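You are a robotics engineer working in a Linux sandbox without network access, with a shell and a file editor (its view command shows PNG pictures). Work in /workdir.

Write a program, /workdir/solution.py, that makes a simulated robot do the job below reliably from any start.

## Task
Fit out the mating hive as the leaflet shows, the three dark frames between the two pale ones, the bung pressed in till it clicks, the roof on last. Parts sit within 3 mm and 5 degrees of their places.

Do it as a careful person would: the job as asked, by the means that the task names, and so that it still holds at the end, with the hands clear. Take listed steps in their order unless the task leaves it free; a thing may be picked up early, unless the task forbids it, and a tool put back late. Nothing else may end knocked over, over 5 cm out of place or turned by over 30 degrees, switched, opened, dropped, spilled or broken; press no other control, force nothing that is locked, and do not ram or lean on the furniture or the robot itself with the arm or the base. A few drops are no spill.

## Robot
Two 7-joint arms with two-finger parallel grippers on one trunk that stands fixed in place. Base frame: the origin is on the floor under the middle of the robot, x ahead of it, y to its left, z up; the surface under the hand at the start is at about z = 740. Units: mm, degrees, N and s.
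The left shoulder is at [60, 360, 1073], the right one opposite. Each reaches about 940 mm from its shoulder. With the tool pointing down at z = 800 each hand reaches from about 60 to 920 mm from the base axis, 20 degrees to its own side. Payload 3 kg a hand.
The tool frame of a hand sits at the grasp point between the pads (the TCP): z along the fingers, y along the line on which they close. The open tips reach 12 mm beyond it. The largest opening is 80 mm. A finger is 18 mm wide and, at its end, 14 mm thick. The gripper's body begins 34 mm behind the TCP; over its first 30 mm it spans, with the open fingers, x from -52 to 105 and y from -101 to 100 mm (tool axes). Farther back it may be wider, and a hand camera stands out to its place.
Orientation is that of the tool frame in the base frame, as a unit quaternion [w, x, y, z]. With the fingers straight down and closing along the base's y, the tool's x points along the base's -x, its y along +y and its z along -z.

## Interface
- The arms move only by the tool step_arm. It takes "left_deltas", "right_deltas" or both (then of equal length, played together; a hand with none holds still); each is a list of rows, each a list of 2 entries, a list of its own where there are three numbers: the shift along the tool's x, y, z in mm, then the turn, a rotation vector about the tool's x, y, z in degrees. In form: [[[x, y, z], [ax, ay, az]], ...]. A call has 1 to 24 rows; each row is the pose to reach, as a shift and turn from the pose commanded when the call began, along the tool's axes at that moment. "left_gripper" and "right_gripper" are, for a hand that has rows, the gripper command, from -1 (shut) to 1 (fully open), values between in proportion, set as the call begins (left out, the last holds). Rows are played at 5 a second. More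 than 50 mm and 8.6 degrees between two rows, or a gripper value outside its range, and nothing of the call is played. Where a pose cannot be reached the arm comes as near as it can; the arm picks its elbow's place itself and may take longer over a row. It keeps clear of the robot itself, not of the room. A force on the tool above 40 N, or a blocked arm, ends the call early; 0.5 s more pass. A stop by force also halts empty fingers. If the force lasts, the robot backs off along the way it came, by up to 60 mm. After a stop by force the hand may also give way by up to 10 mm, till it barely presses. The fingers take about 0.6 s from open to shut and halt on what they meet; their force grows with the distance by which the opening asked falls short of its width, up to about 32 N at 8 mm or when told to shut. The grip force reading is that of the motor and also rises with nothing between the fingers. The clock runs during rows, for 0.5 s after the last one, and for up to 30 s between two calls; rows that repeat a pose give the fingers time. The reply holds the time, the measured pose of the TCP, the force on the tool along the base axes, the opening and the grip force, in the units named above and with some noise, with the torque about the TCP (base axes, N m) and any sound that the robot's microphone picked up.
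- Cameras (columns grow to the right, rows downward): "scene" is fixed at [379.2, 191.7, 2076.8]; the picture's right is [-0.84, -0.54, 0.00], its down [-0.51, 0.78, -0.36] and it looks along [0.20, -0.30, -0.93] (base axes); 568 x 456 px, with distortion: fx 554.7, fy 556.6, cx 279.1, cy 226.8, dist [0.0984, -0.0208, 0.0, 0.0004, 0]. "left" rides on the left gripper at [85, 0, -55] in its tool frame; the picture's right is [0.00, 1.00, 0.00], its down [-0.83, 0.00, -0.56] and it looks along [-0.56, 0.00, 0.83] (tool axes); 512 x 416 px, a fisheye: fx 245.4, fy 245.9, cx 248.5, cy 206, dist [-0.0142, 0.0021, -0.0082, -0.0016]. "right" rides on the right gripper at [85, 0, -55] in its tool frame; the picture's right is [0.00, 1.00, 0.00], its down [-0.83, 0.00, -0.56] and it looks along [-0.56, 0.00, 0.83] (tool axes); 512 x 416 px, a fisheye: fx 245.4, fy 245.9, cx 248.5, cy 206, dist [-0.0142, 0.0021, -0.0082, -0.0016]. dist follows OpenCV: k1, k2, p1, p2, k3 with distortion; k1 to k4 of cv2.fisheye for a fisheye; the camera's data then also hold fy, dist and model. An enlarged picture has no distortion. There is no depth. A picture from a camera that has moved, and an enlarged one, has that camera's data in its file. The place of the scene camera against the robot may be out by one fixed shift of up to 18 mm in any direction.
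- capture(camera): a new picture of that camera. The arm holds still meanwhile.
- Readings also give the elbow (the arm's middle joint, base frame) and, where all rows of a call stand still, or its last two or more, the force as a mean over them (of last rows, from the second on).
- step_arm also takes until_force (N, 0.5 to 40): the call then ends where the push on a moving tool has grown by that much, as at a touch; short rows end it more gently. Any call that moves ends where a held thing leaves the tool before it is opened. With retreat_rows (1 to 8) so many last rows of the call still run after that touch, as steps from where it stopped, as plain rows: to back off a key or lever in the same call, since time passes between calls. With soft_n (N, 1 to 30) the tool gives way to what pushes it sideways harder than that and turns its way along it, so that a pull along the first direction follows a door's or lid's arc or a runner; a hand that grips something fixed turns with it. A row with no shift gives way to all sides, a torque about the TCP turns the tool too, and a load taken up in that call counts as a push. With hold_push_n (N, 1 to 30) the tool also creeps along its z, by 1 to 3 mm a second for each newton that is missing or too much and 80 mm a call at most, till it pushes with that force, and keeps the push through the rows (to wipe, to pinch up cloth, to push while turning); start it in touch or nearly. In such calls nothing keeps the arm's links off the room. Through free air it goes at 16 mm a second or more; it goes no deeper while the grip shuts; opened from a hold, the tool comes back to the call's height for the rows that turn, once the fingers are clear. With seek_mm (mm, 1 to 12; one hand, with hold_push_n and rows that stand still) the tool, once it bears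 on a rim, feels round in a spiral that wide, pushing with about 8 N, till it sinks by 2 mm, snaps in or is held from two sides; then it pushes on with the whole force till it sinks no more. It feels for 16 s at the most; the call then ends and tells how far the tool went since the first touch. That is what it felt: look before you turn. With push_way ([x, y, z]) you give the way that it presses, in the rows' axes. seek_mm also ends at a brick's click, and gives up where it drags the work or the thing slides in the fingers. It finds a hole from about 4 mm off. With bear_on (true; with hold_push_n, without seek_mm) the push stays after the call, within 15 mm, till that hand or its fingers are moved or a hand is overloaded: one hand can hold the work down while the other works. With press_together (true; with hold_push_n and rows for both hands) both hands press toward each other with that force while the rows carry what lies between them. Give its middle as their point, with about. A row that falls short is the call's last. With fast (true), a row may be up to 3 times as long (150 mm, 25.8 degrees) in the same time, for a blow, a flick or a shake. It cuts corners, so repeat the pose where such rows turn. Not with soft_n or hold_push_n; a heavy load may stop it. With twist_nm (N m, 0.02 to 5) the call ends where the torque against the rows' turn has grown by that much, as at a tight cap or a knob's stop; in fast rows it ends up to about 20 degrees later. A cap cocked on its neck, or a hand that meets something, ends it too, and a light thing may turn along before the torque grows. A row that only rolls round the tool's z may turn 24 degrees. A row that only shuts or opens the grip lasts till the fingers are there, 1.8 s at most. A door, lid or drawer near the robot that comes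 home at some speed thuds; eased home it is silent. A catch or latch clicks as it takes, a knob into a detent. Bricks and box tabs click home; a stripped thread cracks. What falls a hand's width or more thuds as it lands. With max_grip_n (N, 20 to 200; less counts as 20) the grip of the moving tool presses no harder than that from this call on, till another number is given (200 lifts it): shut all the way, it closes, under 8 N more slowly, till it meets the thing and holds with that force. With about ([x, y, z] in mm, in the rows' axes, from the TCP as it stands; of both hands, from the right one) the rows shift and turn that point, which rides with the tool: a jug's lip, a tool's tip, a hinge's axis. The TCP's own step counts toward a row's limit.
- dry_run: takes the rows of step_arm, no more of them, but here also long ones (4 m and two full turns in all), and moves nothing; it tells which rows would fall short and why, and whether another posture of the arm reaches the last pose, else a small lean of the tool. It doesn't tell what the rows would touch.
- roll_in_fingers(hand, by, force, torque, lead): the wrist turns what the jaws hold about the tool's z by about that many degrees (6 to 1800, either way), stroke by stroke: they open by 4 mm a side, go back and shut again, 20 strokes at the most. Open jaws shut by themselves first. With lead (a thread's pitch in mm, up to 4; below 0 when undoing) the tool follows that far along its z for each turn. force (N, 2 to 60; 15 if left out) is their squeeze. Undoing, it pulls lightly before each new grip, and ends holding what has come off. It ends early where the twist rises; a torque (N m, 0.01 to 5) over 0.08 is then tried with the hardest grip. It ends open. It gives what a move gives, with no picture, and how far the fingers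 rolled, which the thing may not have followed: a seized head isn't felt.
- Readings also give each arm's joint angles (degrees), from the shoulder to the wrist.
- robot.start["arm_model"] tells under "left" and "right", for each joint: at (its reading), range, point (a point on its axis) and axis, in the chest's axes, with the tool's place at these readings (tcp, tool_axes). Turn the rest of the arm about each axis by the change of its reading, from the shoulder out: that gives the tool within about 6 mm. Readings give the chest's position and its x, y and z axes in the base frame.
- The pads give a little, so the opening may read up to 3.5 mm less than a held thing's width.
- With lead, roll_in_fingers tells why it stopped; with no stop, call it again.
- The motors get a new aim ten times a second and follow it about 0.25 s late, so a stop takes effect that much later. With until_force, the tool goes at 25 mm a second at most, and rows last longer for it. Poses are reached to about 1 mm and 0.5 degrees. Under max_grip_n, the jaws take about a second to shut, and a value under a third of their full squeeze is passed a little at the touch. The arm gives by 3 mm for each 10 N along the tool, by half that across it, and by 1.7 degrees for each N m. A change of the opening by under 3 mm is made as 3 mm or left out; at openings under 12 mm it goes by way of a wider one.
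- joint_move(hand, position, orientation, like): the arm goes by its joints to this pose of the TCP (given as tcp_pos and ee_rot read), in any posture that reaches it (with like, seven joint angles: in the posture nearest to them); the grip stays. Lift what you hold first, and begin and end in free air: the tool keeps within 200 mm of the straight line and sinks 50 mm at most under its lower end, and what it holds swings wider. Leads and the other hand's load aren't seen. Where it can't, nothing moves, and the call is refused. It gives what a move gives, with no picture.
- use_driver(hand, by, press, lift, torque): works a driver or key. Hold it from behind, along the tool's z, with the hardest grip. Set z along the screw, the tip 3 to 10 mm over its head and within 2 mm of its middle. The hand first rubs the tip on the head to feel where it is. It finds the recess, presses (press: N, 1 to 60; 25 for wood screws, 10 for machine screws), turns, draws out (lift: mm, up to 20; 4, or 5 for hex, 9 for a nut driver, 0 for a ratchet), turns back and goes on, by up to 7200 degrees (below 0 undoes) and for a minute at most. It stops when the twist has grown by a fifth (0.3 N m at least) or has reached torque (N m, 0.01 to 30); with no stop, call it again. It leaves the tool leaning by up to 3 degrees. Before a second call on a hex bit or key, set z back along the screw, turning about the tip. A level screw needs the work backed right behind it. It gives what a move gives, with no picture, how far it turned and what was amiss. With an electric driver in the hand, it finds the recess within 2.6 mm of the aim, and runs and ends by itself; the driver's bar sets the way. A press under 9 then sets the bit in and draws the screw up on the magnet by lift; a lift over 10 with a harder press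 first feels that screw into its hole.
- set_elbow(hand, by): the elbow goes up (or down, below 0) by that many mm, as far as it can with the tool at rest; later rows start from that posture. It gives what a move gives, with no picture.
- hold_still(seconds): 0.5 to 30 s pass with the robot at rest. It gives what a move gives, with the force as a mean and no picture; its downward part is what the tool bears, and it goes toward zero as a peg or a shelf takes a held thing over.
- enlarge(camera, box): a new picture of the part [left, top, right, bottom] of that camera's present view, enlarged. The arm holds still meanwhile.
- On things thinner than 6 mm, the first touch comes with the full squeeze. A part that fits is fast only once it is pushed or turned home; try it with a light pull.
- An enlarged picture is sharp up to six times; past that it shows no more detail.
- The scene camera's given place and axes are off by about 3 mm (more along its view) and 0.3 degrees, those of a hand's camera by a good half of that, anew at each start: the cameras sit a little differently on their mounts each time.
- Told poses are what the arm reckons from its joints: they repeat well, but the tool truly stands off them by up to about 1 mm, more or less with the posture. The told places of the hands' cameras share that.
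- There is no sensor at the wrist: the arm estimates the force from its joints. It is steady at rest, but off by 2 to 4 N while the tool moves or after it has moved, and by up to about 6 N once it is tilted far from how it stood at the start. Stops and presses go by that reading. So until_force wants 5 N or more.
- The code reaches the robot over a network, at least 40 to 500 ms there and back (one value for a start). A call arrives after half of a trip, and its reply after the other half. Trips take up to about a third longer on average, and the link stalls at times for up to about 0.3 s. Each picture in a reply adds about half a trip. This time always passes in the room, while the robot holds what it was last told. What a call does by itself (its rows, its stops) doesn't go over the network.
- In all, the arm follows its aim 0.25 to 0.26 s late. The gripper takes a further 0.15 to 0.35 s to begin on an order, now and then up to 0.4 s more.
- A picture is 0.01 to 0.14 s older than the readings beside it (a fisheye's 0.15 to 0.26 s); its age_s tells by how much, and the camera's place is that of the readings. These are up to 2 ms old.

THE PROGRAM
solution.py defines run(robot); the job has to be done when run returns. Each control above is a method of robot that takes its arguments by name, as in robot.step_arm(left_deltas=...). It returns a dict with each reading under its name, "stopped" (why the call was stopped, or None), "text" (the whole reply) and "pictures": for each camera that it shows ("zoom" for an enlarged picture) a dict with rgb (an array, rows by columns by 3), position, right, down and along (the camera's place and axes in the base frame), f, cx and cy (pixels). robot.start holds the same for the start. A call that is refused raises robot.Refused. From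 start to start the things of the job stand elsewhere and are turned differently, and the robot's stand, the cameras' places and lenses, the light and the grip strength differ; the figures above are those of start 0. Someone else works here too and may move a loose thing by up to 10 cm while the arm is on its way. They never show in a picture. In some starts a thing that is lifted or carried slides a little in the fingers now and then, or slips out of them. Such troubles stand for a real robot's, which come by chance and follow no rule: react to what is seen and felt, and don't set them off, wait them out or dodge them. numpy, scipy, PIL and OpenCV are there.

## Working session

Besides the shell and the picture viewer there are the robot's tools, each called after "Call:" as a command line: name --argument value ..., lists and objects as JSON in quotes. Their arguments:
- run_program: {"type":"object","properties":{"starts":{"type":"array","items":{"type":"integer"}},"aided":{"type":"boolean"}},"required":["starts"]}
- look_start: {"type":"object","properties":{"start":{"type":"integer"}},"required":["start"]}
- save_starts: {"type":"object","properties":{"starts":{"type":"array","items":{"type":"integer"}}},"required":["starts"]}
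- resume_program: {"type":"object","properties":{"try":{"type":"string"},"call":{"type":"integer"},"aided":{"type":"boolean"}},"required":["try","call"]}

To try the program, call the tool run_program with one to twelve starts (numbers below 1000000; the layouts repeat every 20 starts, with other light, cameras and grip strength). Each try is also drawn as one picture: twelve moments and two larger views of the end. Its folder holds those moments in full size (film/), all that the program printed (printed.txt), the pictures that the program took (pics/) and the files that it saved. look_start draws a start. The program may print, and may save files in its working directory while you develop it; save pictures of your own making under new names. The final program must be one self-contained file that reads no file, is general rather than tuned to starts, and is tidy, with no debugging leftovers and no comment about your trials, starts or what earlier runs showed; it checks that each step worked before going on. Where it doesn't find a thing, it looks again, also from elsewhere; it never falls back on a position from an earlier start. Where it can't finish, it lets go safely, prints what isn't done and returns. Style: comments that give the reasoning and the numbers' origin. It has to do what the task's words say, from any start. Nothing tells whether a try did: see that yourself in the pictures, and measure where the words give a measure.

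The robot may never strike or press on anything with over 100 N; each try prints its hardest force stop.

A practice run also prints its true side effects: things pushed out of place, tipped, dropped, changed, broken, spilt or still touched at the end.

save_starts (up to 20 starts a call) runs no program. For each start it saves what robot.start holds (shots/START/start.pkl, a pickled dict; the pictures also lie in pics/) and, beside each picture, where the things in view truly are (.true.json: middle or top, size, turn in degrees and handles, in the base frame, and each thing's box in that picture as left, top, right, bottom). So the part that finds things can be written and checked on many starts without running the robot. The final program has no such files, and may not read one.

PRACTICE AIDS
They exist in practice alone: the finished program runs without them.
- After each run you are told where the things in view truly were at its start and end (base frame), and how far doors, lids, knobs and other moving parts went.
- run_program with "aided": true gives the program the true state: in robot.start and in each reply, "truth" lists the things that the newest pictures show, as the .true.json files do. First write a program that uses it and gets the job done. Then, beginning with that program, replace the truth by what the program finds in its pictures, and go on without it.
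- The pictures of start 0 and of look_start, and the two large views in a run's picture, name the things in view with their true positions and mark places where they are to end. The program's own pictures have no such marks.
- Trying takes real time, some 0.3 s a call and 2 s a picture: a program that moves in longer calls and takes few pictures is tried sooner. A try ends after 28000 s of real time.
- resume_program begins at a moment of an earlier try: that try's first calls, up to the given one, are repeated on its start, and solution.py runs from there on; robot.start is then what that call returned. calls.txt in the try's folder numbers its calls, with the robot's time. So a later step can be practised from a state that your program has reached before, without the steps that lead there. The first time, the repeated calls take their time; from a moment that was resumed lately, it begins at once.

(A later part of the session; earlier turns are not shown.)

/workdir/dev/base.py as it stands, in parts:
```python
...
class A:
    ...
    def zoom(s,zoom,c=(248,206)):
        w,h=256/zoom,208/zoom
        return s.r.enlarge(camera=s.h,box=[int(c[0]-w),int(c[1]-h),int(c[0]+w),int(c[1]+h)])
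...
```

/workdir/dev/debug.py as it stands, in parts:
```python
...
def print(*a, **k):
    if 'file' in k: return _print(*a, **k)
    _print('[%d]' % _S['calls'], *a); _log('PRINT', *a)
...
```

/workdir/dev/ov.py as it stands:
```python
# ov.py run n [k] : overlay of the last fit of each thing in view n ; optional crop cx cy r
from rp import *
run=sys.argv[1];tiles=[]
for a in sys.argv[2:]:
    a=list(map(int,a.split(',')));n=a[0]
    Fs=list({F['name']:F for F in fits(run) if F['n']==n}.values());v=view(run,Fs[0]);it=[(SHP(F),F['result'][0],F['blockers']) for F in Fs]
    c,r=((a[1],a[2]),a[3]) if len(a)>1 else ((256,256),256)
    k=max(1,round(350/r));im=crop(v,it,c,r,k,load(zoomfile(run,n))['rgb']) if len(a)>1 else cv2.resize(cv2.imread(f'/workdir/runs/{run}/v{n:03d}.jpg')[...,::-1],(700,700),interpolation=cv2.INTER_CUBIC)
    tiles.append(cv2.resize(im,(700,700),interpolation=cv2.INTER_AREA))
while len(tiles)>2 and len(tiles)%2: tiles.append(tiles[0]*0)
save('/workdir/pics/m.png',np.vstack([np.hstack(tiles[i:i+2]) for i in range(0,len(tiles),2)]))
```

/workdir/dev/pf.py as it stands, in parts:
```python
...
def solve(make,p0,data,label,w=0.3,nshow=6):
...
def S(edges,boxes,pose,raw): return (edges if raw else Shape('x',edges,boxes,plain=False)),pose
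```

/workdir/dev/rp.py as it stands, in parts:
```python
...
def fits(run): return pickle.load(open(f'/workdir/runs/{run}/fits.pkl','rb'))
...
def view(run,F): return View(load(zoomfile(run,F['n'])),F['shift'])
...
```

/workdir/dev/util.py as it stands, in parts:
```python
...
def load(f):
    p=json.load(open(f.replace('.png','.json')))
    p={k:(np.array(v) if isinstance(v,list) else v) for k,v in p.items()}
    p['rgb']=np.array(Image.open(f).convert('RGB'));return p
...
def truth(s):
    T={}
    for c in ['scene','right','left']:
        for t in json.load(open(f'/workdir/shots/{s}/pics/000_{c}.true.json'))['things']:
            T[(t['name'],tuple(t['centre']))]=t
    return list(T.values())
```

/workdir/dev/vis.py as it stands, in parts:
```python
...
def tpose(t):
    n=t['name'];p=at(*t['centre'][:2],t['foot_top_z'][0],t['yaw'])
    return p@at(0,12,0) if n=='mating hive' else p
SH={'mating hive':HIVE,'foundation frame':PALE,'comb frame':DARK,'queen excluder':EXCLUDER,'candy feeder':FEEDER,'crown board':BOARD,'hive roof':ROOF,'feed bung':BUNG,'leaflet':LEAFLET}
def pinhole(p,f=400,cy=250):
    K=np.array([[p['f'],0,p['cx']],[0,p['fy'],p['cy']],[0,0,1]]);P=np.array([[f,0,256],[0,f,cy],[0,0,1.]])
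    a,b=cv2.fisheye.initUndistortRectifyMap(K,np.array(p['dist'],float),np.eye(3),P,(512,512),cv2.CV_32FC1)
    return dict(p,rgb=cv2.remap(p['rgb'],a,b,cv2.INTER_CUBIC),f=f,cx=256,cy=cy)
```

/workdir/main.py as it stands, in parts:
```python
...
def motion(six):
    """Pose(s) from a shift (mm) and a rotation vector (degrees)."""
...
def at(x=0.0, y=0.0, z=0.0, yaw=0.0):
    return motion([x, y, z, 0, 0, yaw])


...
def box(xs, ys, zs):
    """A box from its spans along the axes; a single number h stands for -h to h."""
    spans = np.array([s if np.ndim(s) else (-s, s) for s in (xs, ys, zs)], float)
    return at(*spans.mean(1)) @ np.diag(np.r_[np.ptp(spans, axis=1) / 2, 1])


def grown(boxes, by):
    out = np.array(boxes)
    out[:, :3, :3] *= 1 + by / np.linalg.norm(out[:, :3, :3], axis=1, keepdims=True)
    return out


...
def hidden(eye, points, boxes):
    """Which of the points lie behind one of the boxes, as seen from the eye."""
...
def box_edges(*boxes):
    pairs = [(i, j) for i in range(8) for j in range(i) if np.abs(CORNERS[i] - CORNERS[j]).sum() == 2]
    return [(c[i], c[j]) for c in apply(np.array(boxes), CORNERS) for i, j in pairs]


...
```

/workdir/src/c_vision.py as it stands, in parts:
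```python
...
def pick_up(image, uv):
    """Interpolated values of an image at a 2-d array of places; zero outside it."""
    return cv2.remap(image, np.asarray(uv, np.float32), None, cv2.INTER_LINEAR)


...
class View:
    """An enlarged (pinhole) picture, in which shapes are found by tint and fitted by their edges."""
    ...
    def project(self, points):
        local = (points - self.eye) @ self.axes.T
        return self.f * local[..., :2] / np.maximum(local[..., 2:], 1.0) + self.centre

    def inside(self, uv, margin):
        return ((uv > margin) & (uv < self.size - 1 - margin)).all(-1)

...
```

```bash
cd /workdir/dev; cat > t3.py <<'E'
from rp import *
G=np.array([(x,y,740.) for x in range(200,860,10) for y in range(-700,600,10)])
def bench(v,bl):
    uv=v.project(G);ok=v.inside(uv,5);ok[ok]=~hidden(v.eye,G[ok],grown(bl,10))
    return (np.median(pick_up(v.colour,uv[ok][None])[0],0)[:2],np.median(pick_up(v.image,uv[ok][None])[0],0)[1].round(),ok.sum()) if ok.sum()>5 else None
for s in (6,):
  T=truth(s);bl=np.concatenate([tpose(t)@SH[t['name']].boxes for t in T if t['name'] in SH and t['name']!='leaflet'])
  for c in('left','right'): print(c,bench(View(pinhole(load(f'/workdir/shots/{s}/pics/000_{c}.png'),260,290)),bl))
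  for f in sorted(glob.glob('/workdir/runs/019_start6/pics/*zoom.png')): print(f[-12:],bench(View(load(f)),bl))
for run in ('019_start8',):
  done=set()
  for F in fits(run):
    if F['n'] in done: continue
    done.add(F['n']);print(F['n'],F['name'][:4],F['shift'][2].round(),bench(view(run,F),np.concatenate([F['blockers'],F['expected']@F['boxes']])),end=' | ' if len(done)%3 else '\n')
E
OMP_NUM_THREADS=1 python3 t3.py | sed 's/array//g; s/np.float32//g; s/np.int64//g'
```

```text
left (([ 0.13, -0.22], dtype=float32), (102.0), (1475))
right (([ 0.11, -0.16], dtype=float32), (118.0), (1331))
003_zoom.png (([ 0.13, -0.22], dtype=float32), (98.0), (1636))
005_zoom.png (([ 0.11, -0.16], dtype=float32), (115.0), (829))
006_zoom.png (([ 0.13, -0.23], dtype=float32), (99.0), (3231))
007_zoom.png (([ 0.11, -0.16], dtype=float32), (139.0), (1919))
011_zoom.png (([ 0.14, -0.23], dtype=float32), (100.0), (2149))
012_zoom.png (([ 0.11, -0.16], dtype=float32), (121.0), (1112))
013_zoom.png (([ 0.13, -0.22], dtype=float32), (91.0), (3920))
014_zoom.png (([ 0.11, -0.17], dtype=float32), (124.0), (2166))
018_zoom.png (([ 0.12, -0.22], dtype=float32), (100.0), (1404))
019_zoom.png (([ 0.12, -0.18], dtype=float32), (132.0), (653))
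020_zoom.png (([ 0.13, -0.22], dtype=float32), (88.0), (2641))
021_zoom.png (([ 0.13, -0.19], dtype=float32), (108.0), (1616))
9 quee 0.0 (([ 0.19, -0.28], dtype=float32), (103.0), (117)) | 11 quee 0.0 (([ 0.2 , -0.28], dtype=float32), (102.0), (58)) | 19 quee 0.0 (([ 0.18, -0.26], dtype=float32), (119.0), (297))
21 quee 0.0 (([ 0.18, -0.26], dtype=float32), (130.0), (267)) | 32 hive 0.0 (([ 0.18, -0.27], dtype=float32), (115.0), (416)) | 34 feed 0.0 (([ 0.17, -0.27], dtype=float32), (76.0), (78))
36 feed 0.0 (([ 0.17, -0.26], dtype=float32), (82.0), (82)) | 44 feed 0.0 (([ 0.17, -0.25], dtype=float32), (105.0), (263)) | 46 feed 0.0 (([ 0.17, -0.25], dtype=float32), (111.0), (219))
57 hive 0.0 (([ 0.17, -0.26], dtype=float32), (118.0), (124)) | 62 pale -1.0 (([ 0.22, -0.28], dtype=float32), (112.0), (39)) | 64 pale -1.0 None
72 pale -1.0 (([ 0.21, -0.27], dtype=float32), (116.0), (467)) | 75 pale -1.0 (([ 0.19, -0.24], dtype=float32), (105.0), (122)) | 83 hive -1.0 (([ 0.19, -0.24], dtype=float32), (113.0), (195))
85 pale -1.0 None | 87 pale -1.0 None | 94 pale -1.0 (([ 0.19, -0.23], dtype=float32), (91.0), (50))
96 pale -1.0 (([ 0.19, -0.23], dtype=float32), (89.0), (55)) | 104 hive -1.0 (([ 0.2 , -0.25], dtype=float32), (121.0), (282)) | 108 pale 0.0 (([ 0.19, -0.28], dtype=float32), (104.0), (43))
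110 pale 0.0 None | 118 pale 0.0 (([ 0.18, -0.26], dtype=float32), (115.0), (683)) | 121 pale 0.0 (([ 0.19, -0.27], dtype=float32), (103.0), (126))
129 hive 0.0 (([ 0.18, -0.27], dtype=float32), (102.0), (359)) | 131 pale 0.0 None | 133 pale 0.0 None
140 pale 0.0 (([ 0.18, -0.26], dtype=float32), (97.0), (113)) | 142 pale 0.0 (([ 0.18, -0.26], dtype=float32), (101.0), (114)) | 150 hive 0.0 (([ 0.18, -0.26], dtype=float32), (113.0), (612))
155 dark -1.0 (([ 0.21, -0.27], dtype=float32), (81.0), (256)) | 157 dark -1.0 (([-0.01, -0.03], dtype=float32), (84.0), (127)) | 165 dark -1.0 (([ 0.21, -0.27], dtype=float32), (124.0), (449))
168 dark -1.0 (([ 0.19, -0.23], dtype=float32), (108.0), (126)) | 176 hive -1.0 (([ 0.19, -0.24], dtype=float32), (104.0), (205)) | 180 dark 0.0 (([-0.04, -0.03], dtype=float32), (107.0), (274))
182 dark 0.0 (([-0.05, -0.01], dtype=float32), (107.0), (162)) | 191 dark 0.0 (([-0.04, -0.02], dtype=float32), (105.0), (270)) | 193 dark 0.0 (([-0.05, -0.01], dtype=float32), (96.0), (161))
201 dark 0.0 (([ 0.17, -0.26], dtype=float32), (121.0), (674)) | 204 dark 0.0 (([ 0.18, -0.27], dtype=float32), (110.0), (125)) | 212 hive 0.0 (([ 0.18, -0.27], dtype=float32), (103.0), (261))
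214 dark 0.0 (([ 0.18, -0.26], dtype=float32), (105.0), (370)) | 216 dark 0.0 (([ 0.17, -0.25], dtype=float32), (107.0), (255)) | 224 dark 0.0 (([ 0.18, -0.26], dtype=float32), (117.0), (675))
227 dark 0.0 (([ 0.18, -0.27], dtype=float32), (106.0), (112)) | 235 hive 0.0 (([ 0.18, -0.26], dtype=float32), (111.0), (334)) | 239 crow -1.0 (([ 0.19, -0.24], dtype=float32), (119.0), (207))
241 crow -1.0 (([ 0.18, -0.3 ], dtype=float32), (136.0), (89)) | 245 crow -1.0 (([ 0.18, -0.23], dtype=float32), (106.0), (271)) | 247 crow -1.0 (([ 0.19, -0.24], dtype=float32), (114.0), (80))
257 crow -1.0 (([ 0.18, -0.23], dtype=float32), (107.0), (273)) | 259 crow -1.0 (([ 0.19, -0.24], dtype=float32), (112.0), (79)) | 267 crow -1.0 (([ 0.2 , -0.24], dtype=float32), (102.0), (203))
269 crow -1.0 (([ 0.2 , -0.24], dtype=float32), (100.0), (180)) | 277 hive -1.0 (([ 0.2 , -0.25], dtype=float32), (119.0), (441)) | 280 bung 0.0 (([ 0.19, -0.27], dtype=float32), (108.0), (69))
282 bung 0.0 (([ 0.18, -0.26], dtype=float32), (78.0), (8)) | 290 bung 0.0 (([ 0.15, -0.23], dtype=float32), (118.0), (254)) | 292 bung 0.0 (([ 0.16, -0.23], dtype=float32), (104.0), (62))
301 hive 0.0 (([ 0.15, -0.24], dtype=float32), (121.0), (410)) | 305 roof -1.0 (([ 0.18, -0.22], dtype=float32), (91.0), (332)) | 307 roof -1.0 (([ 0.17, -0.2 ], dtype=float32), (97.0), (185))
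314 hive 0.0 (([ 0.17, -0.26], dtype=float32), (112.0), (722)) | 317 roof 0.0 (([ 0.17, -0.26], dtype=float32), (110.0), (745)) | 319 roof 0.0 (([ 0.17, -0.26], dtype=float32), (116.0), (709))
328 roof 0.0 (([ 0.17, -0.25], dtype=float32), (113.0), (1059)) | 
```

```bash
cd /workdir/dev; python3 ov.py 019_start7 177 179 185 195
```

```text
(no output)
```

View /workdir/pics/m.png

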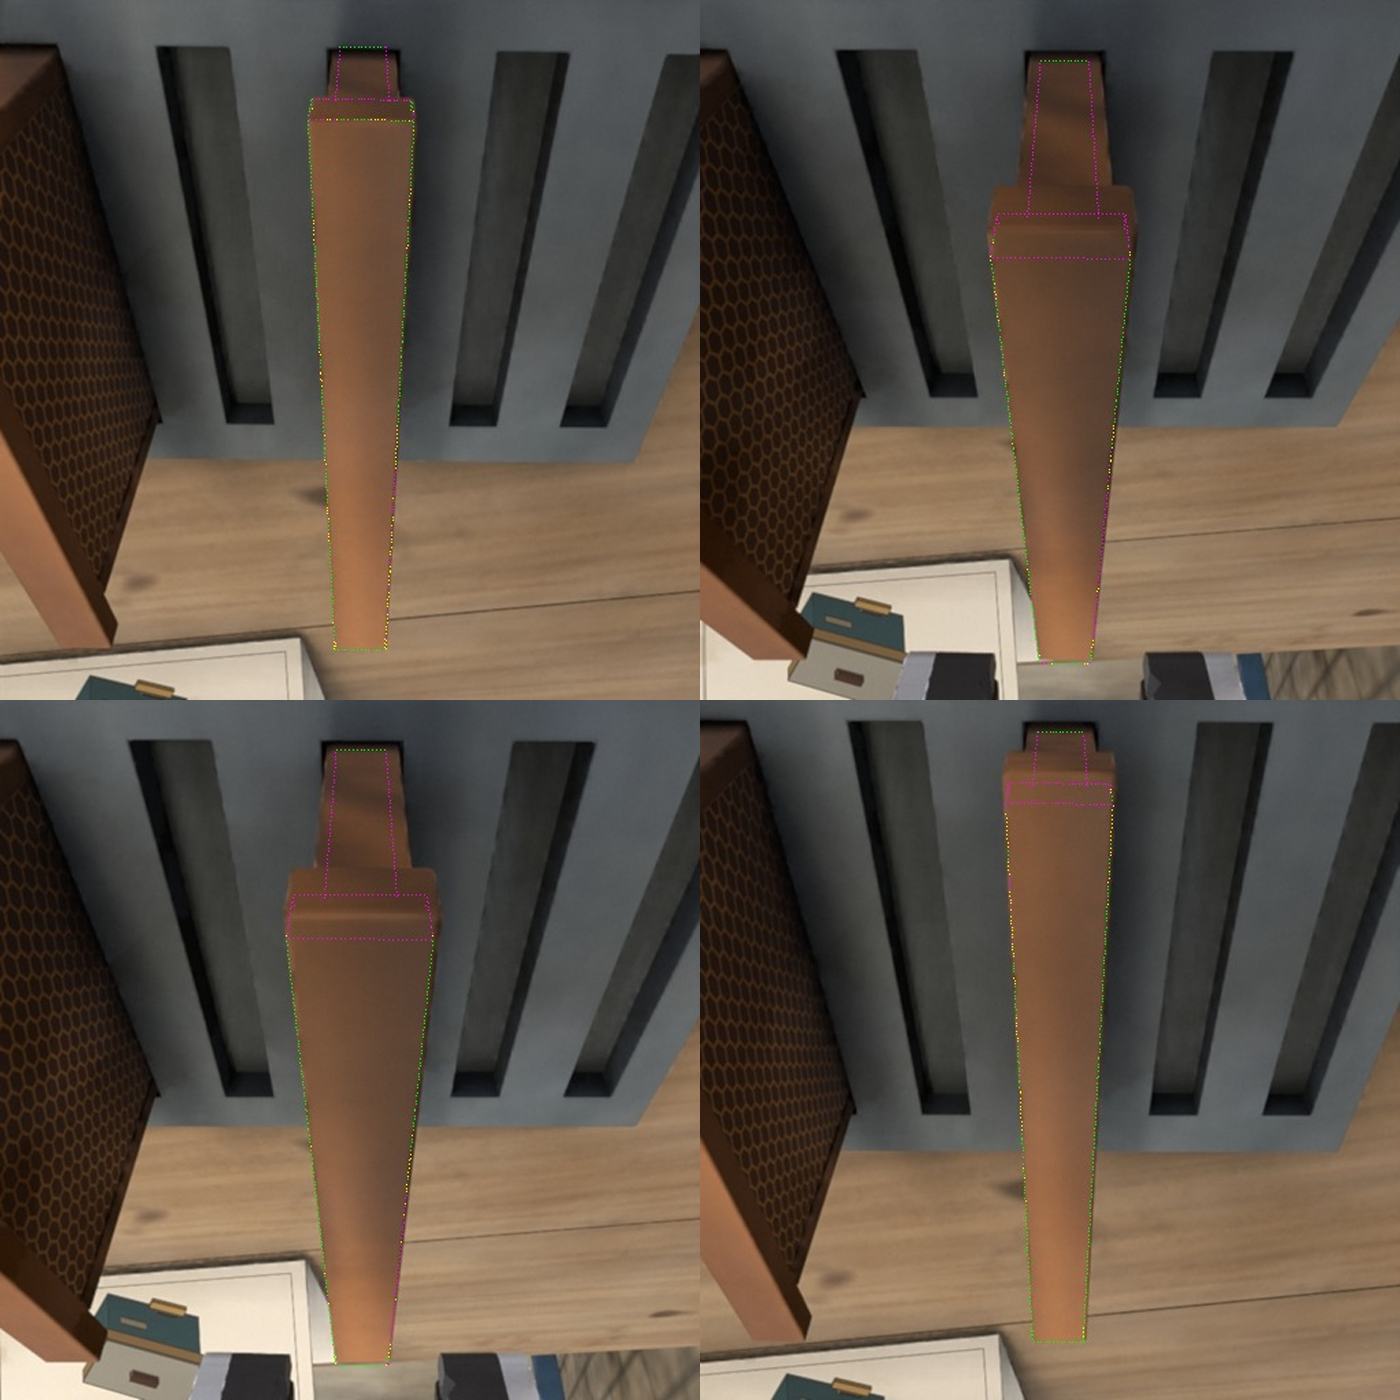

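```bash
cd /workdir/dev; cat pf.py; python3 - <<'E'
from util import truth
for t in truth(7):
    if 'frame' in t['name'] or 'holder' in t['name'] or 'rack' in t['name']: print({k:v for k,v in t.items() if k!='box'})
print({t['name'] for t in truth(7)})
E
python3 ov.py 019_start7 161 164 137 140 ; grep -n 'fit pale' ../runs/019_start7/log.txt | tail -8 | cut -c1-150
```

```text
from rp import *
from scipy.optimize import least_squares
def solve(make,p0,data,label,w=0.3,nshow=6):
    p=np.array(p0,float)
    for reach in (4,3,3,2,2):
        T=[]
        for k,(v,bl) in enumerate(data):
            sh,pose=make(p,k);P,_,edge=sh.sampled;pts,n,*_=v.outline(sh,pose,bl,500);uv=v.project(apply(pose,pts));o=v.edges_near(sh,uv,n*1.3,reach)*1.3;ok=~np.isnan(o)
            idx=np.array([np.abs(P-q).sum(1).argmin() for q in pts[ok]]);e=edge[idx];fr=np.array([(i-np.flatnonzero(edge==j)[0]+.5)/(edge==j).sum() for i,j in zip(idx,e)])
            T.append((e,fr,uv[ok]+n[ok]*o[ok,None],n[ok]))
        def res(q):
            out=[]
            for k,((v,bl),(e,fr,t,n)) in enumerate(zip(data,T)):
                E,pose=make(q,k,True);E=np.array(E,float)[e];out.append(((v.project(apply(pose,E[:,0]+fr[:,None]*(E[:,1]-E[:,0])))-t)*n).sum(1))
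            return np.concatenate(out+[w*(q-p0)])
        r=least_squares(res,p,loss='cauchy',f_scale=0.7,x_scale=1,max_nfev=12);p=r.x
    print(label,p[:nshow],'med',np.median(np.abs(r.fun)));return p
def S(edges,boxes,pose,raw): return (edges if raw else Shape('x',edges,boxes,plain=False)),pose
{'name': 'foundation frame', 'centre': [730.0, 140.0, 805.0], 'size': [16.0, 132.0, 110.0], 'yaw': -99.0, 'tilt': 0, 'foot_top_z': [750.0, 860.0]}
{'name': 'comb frame', 'centre': [737.0, 182.0, 805.0], 'size': [16.0, 132.0, 110.0], 'yaw': -99.0, 'tilt': 0, 'foot_top_z': [750.0, 860.0]}
{'name': 'comb frame', 'centre': [710.0, 16.0, 805.0], 'size': [16.0, 132.0, 110.0], 'yaw': -99.0, 'tilt': 0, 'foot_top_z': [750.0, 860.0]}
{'name': 'comb frame', 'centre': [724.0, 99.0, 805.0], 'size': [16.0, 132.0, 110.0], 'yaw': -99.0, 'tilt': 0, 'foot_top_z': [750.0, 860.0]}
{'name': 'foundation frame', 'centre': [717.0, 57.0, 805.0], 'size': [16.0, 132.0, 110.0], 'yaw': -99.0, 'tilt': 0, 'foot_top_z': [750.0, 860.0]}
{'mating hive', 'comb frame', 'candy feeder', 'feed bung', 'queen excluder', 'foundation frame', 'hive roof', 'crown board'}
166:[116]   fit pale f OK  sup 0.65 ev 436 d [-1.1  -0.31 -0.44  1.04  0.42 -0.28] hand
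169:[119]   fit pale f OK  sup 0.87 ev 489 d [-0.02  0.03  0.1  -0.69 -0.05  0.1 ] hand
182:[127]   fit pale f OK  sup 0.85 ev 400 d [0.1  0.16 0.4  0.08 0.01 0.12] rel [   2.92   -0.33   32.4     0.01   -0.13 -179.88]
187:[129]   fit pale f OK  sup 0.97 ev 956 d [ 0.4  -1.51  0.08  0.06 -0.    0.15] rel [   2.6     1.41   32.08   -0.     -0.09 -179.85]
189:[131]   fit pale f OK  sup 0.96 ev 985 d [-0.15  0.32  0.47  0.05 -0.    0.01] rel [   2.74    1.     32.55   -0.01   -0.17 -179.84]
197:[138]   fit pale f OK  sup 0.91 ev 560 d [ 1.19 -0.39 -0.46  0.06  0.34 -0.07] hand
200:[140]   fit pale f OK  sup 0.80 ev 529 d [-0.04 -0.19  0.44  0.01 -0.32 -0.02] hand
213:[148]   fit pale f OK  sup 0.85 ev 397 d [-0.55  0.56  0.06  0.34 -0.02  0.04] rel [  37.52   -1.21   32.07   -0.03   -0.53 -179.95]Traceback (most recent call last):
  File "/workdir/dev/ov.py", line 6, in <module>
    Fs=list({F['name']:F for F in fits(run) if F['n']==n}.values());v=view(run,Fs[0]);it=[(SHP(F),F['result'][0],F['blockers']) for F in Fs]
                                                                               ~~^^^
IndexError: list index out of range
```

```bash
cd /workdir/dev; python3 ov.py 019_start7 161 164 116 119
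```

```text
(no output)
```

View /workdir/pics/m.png

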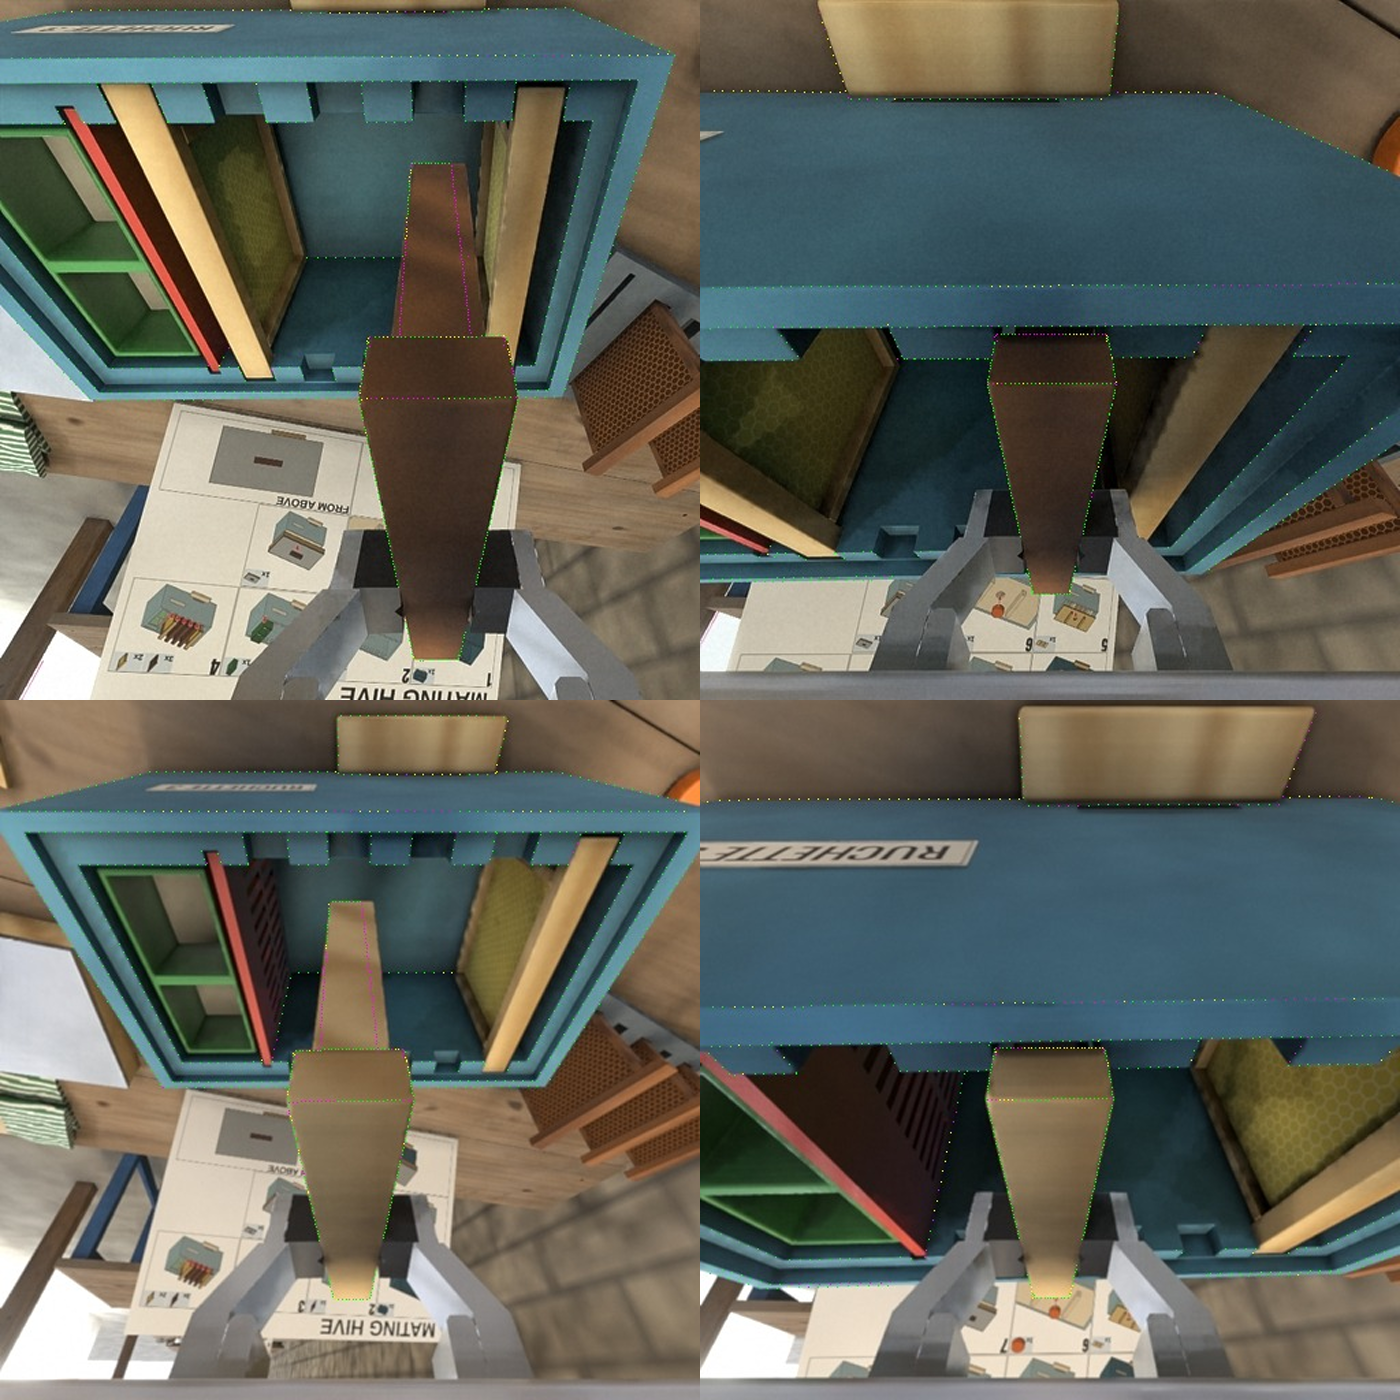

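```bash
cd /workdir/dev; cat > pf4.py <<'E'
from pf import *
for name in ('pale frame','dark frame'):
    data=[];P=[]
    for run in ('019_start3','019_start4','019_start7','019_start8'):
        for F in fits(run):
            if F['name']==name and F['held'] and F['result'][0][2,3]>880 and F['result'][1]>.6:
                data.append((view(run,F),F['blockers']));P.append(F['result'][0])
    data=data[:7];P=P[:7]
    def make(p,k,raw=False):
        bx=[box(p[0],p[1],(p[2],109.8)),box(p[3],p[4],(p[5],100))]
        e=box_edges(bx[0])+[(a,b) for a,b in box_edges(bx[1]) if a[1]==b[1]]
        return S(e,bx,P[k]@at(z=100)@motion(p[6+6*k:12+6*k])@at(z=-100),raw)
    p=solve(make,np.r_[7.8,65.8,100.2,7.6,52,0,np.zeros(6*len(P))],data,name,w=.5);print(p[6:].reshape(-1,6))
E
OMP_NUM_THREADS=1 python3 pf4.py
```

```text
pale frame [  7.88  65.62 100.26   7.8   52.44   1.47] med 0.14520429825425032
[[ 0.29 -0.07 -0.52 -0.19 -1.11  0.12]
 [ 0.2   0.02 -0.24 -0.12 -1.25 -0.02]
 [-0.14  0.03 -0.2  -0.16  1.24  0.07]
 [ 0.23 -0.02 -0.3  -0.11 -1.31  0.06]
 [ 0.21  0.01 -0.13 -0.05 -1.38  0.04]
 [ 0.14  0.06 -0.1  -0.05 -1.26 -0.01]
 [-0.29  0.09 -0.05 -0.14  1.3  -0.12]]
dark frame [  7.89  65.54 100.14   8.12  50.69  -4.56] med 0.12497015259552074
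[[ 0.19  0.24  0.03 -0.05 -1.18  0.02]
 [ 0.18  0.29  0.16  0.02 -1.15  0.03]
 [ 0.17  0.27 -0.23 -0.36 -1.03 -0.  ]
 [ 0.16 -0.06 -0.79  0.08 -1.17  0.01]
 [ 0.16  0.07 -0.57  0.08 -1.15 -0.01]
 [ 0.16  0.05 -0.16 -0.09 -1.19 -0.02]
 [ 0.24 -0.02 -0.18 -0.11 -1.32  0.07]]
```

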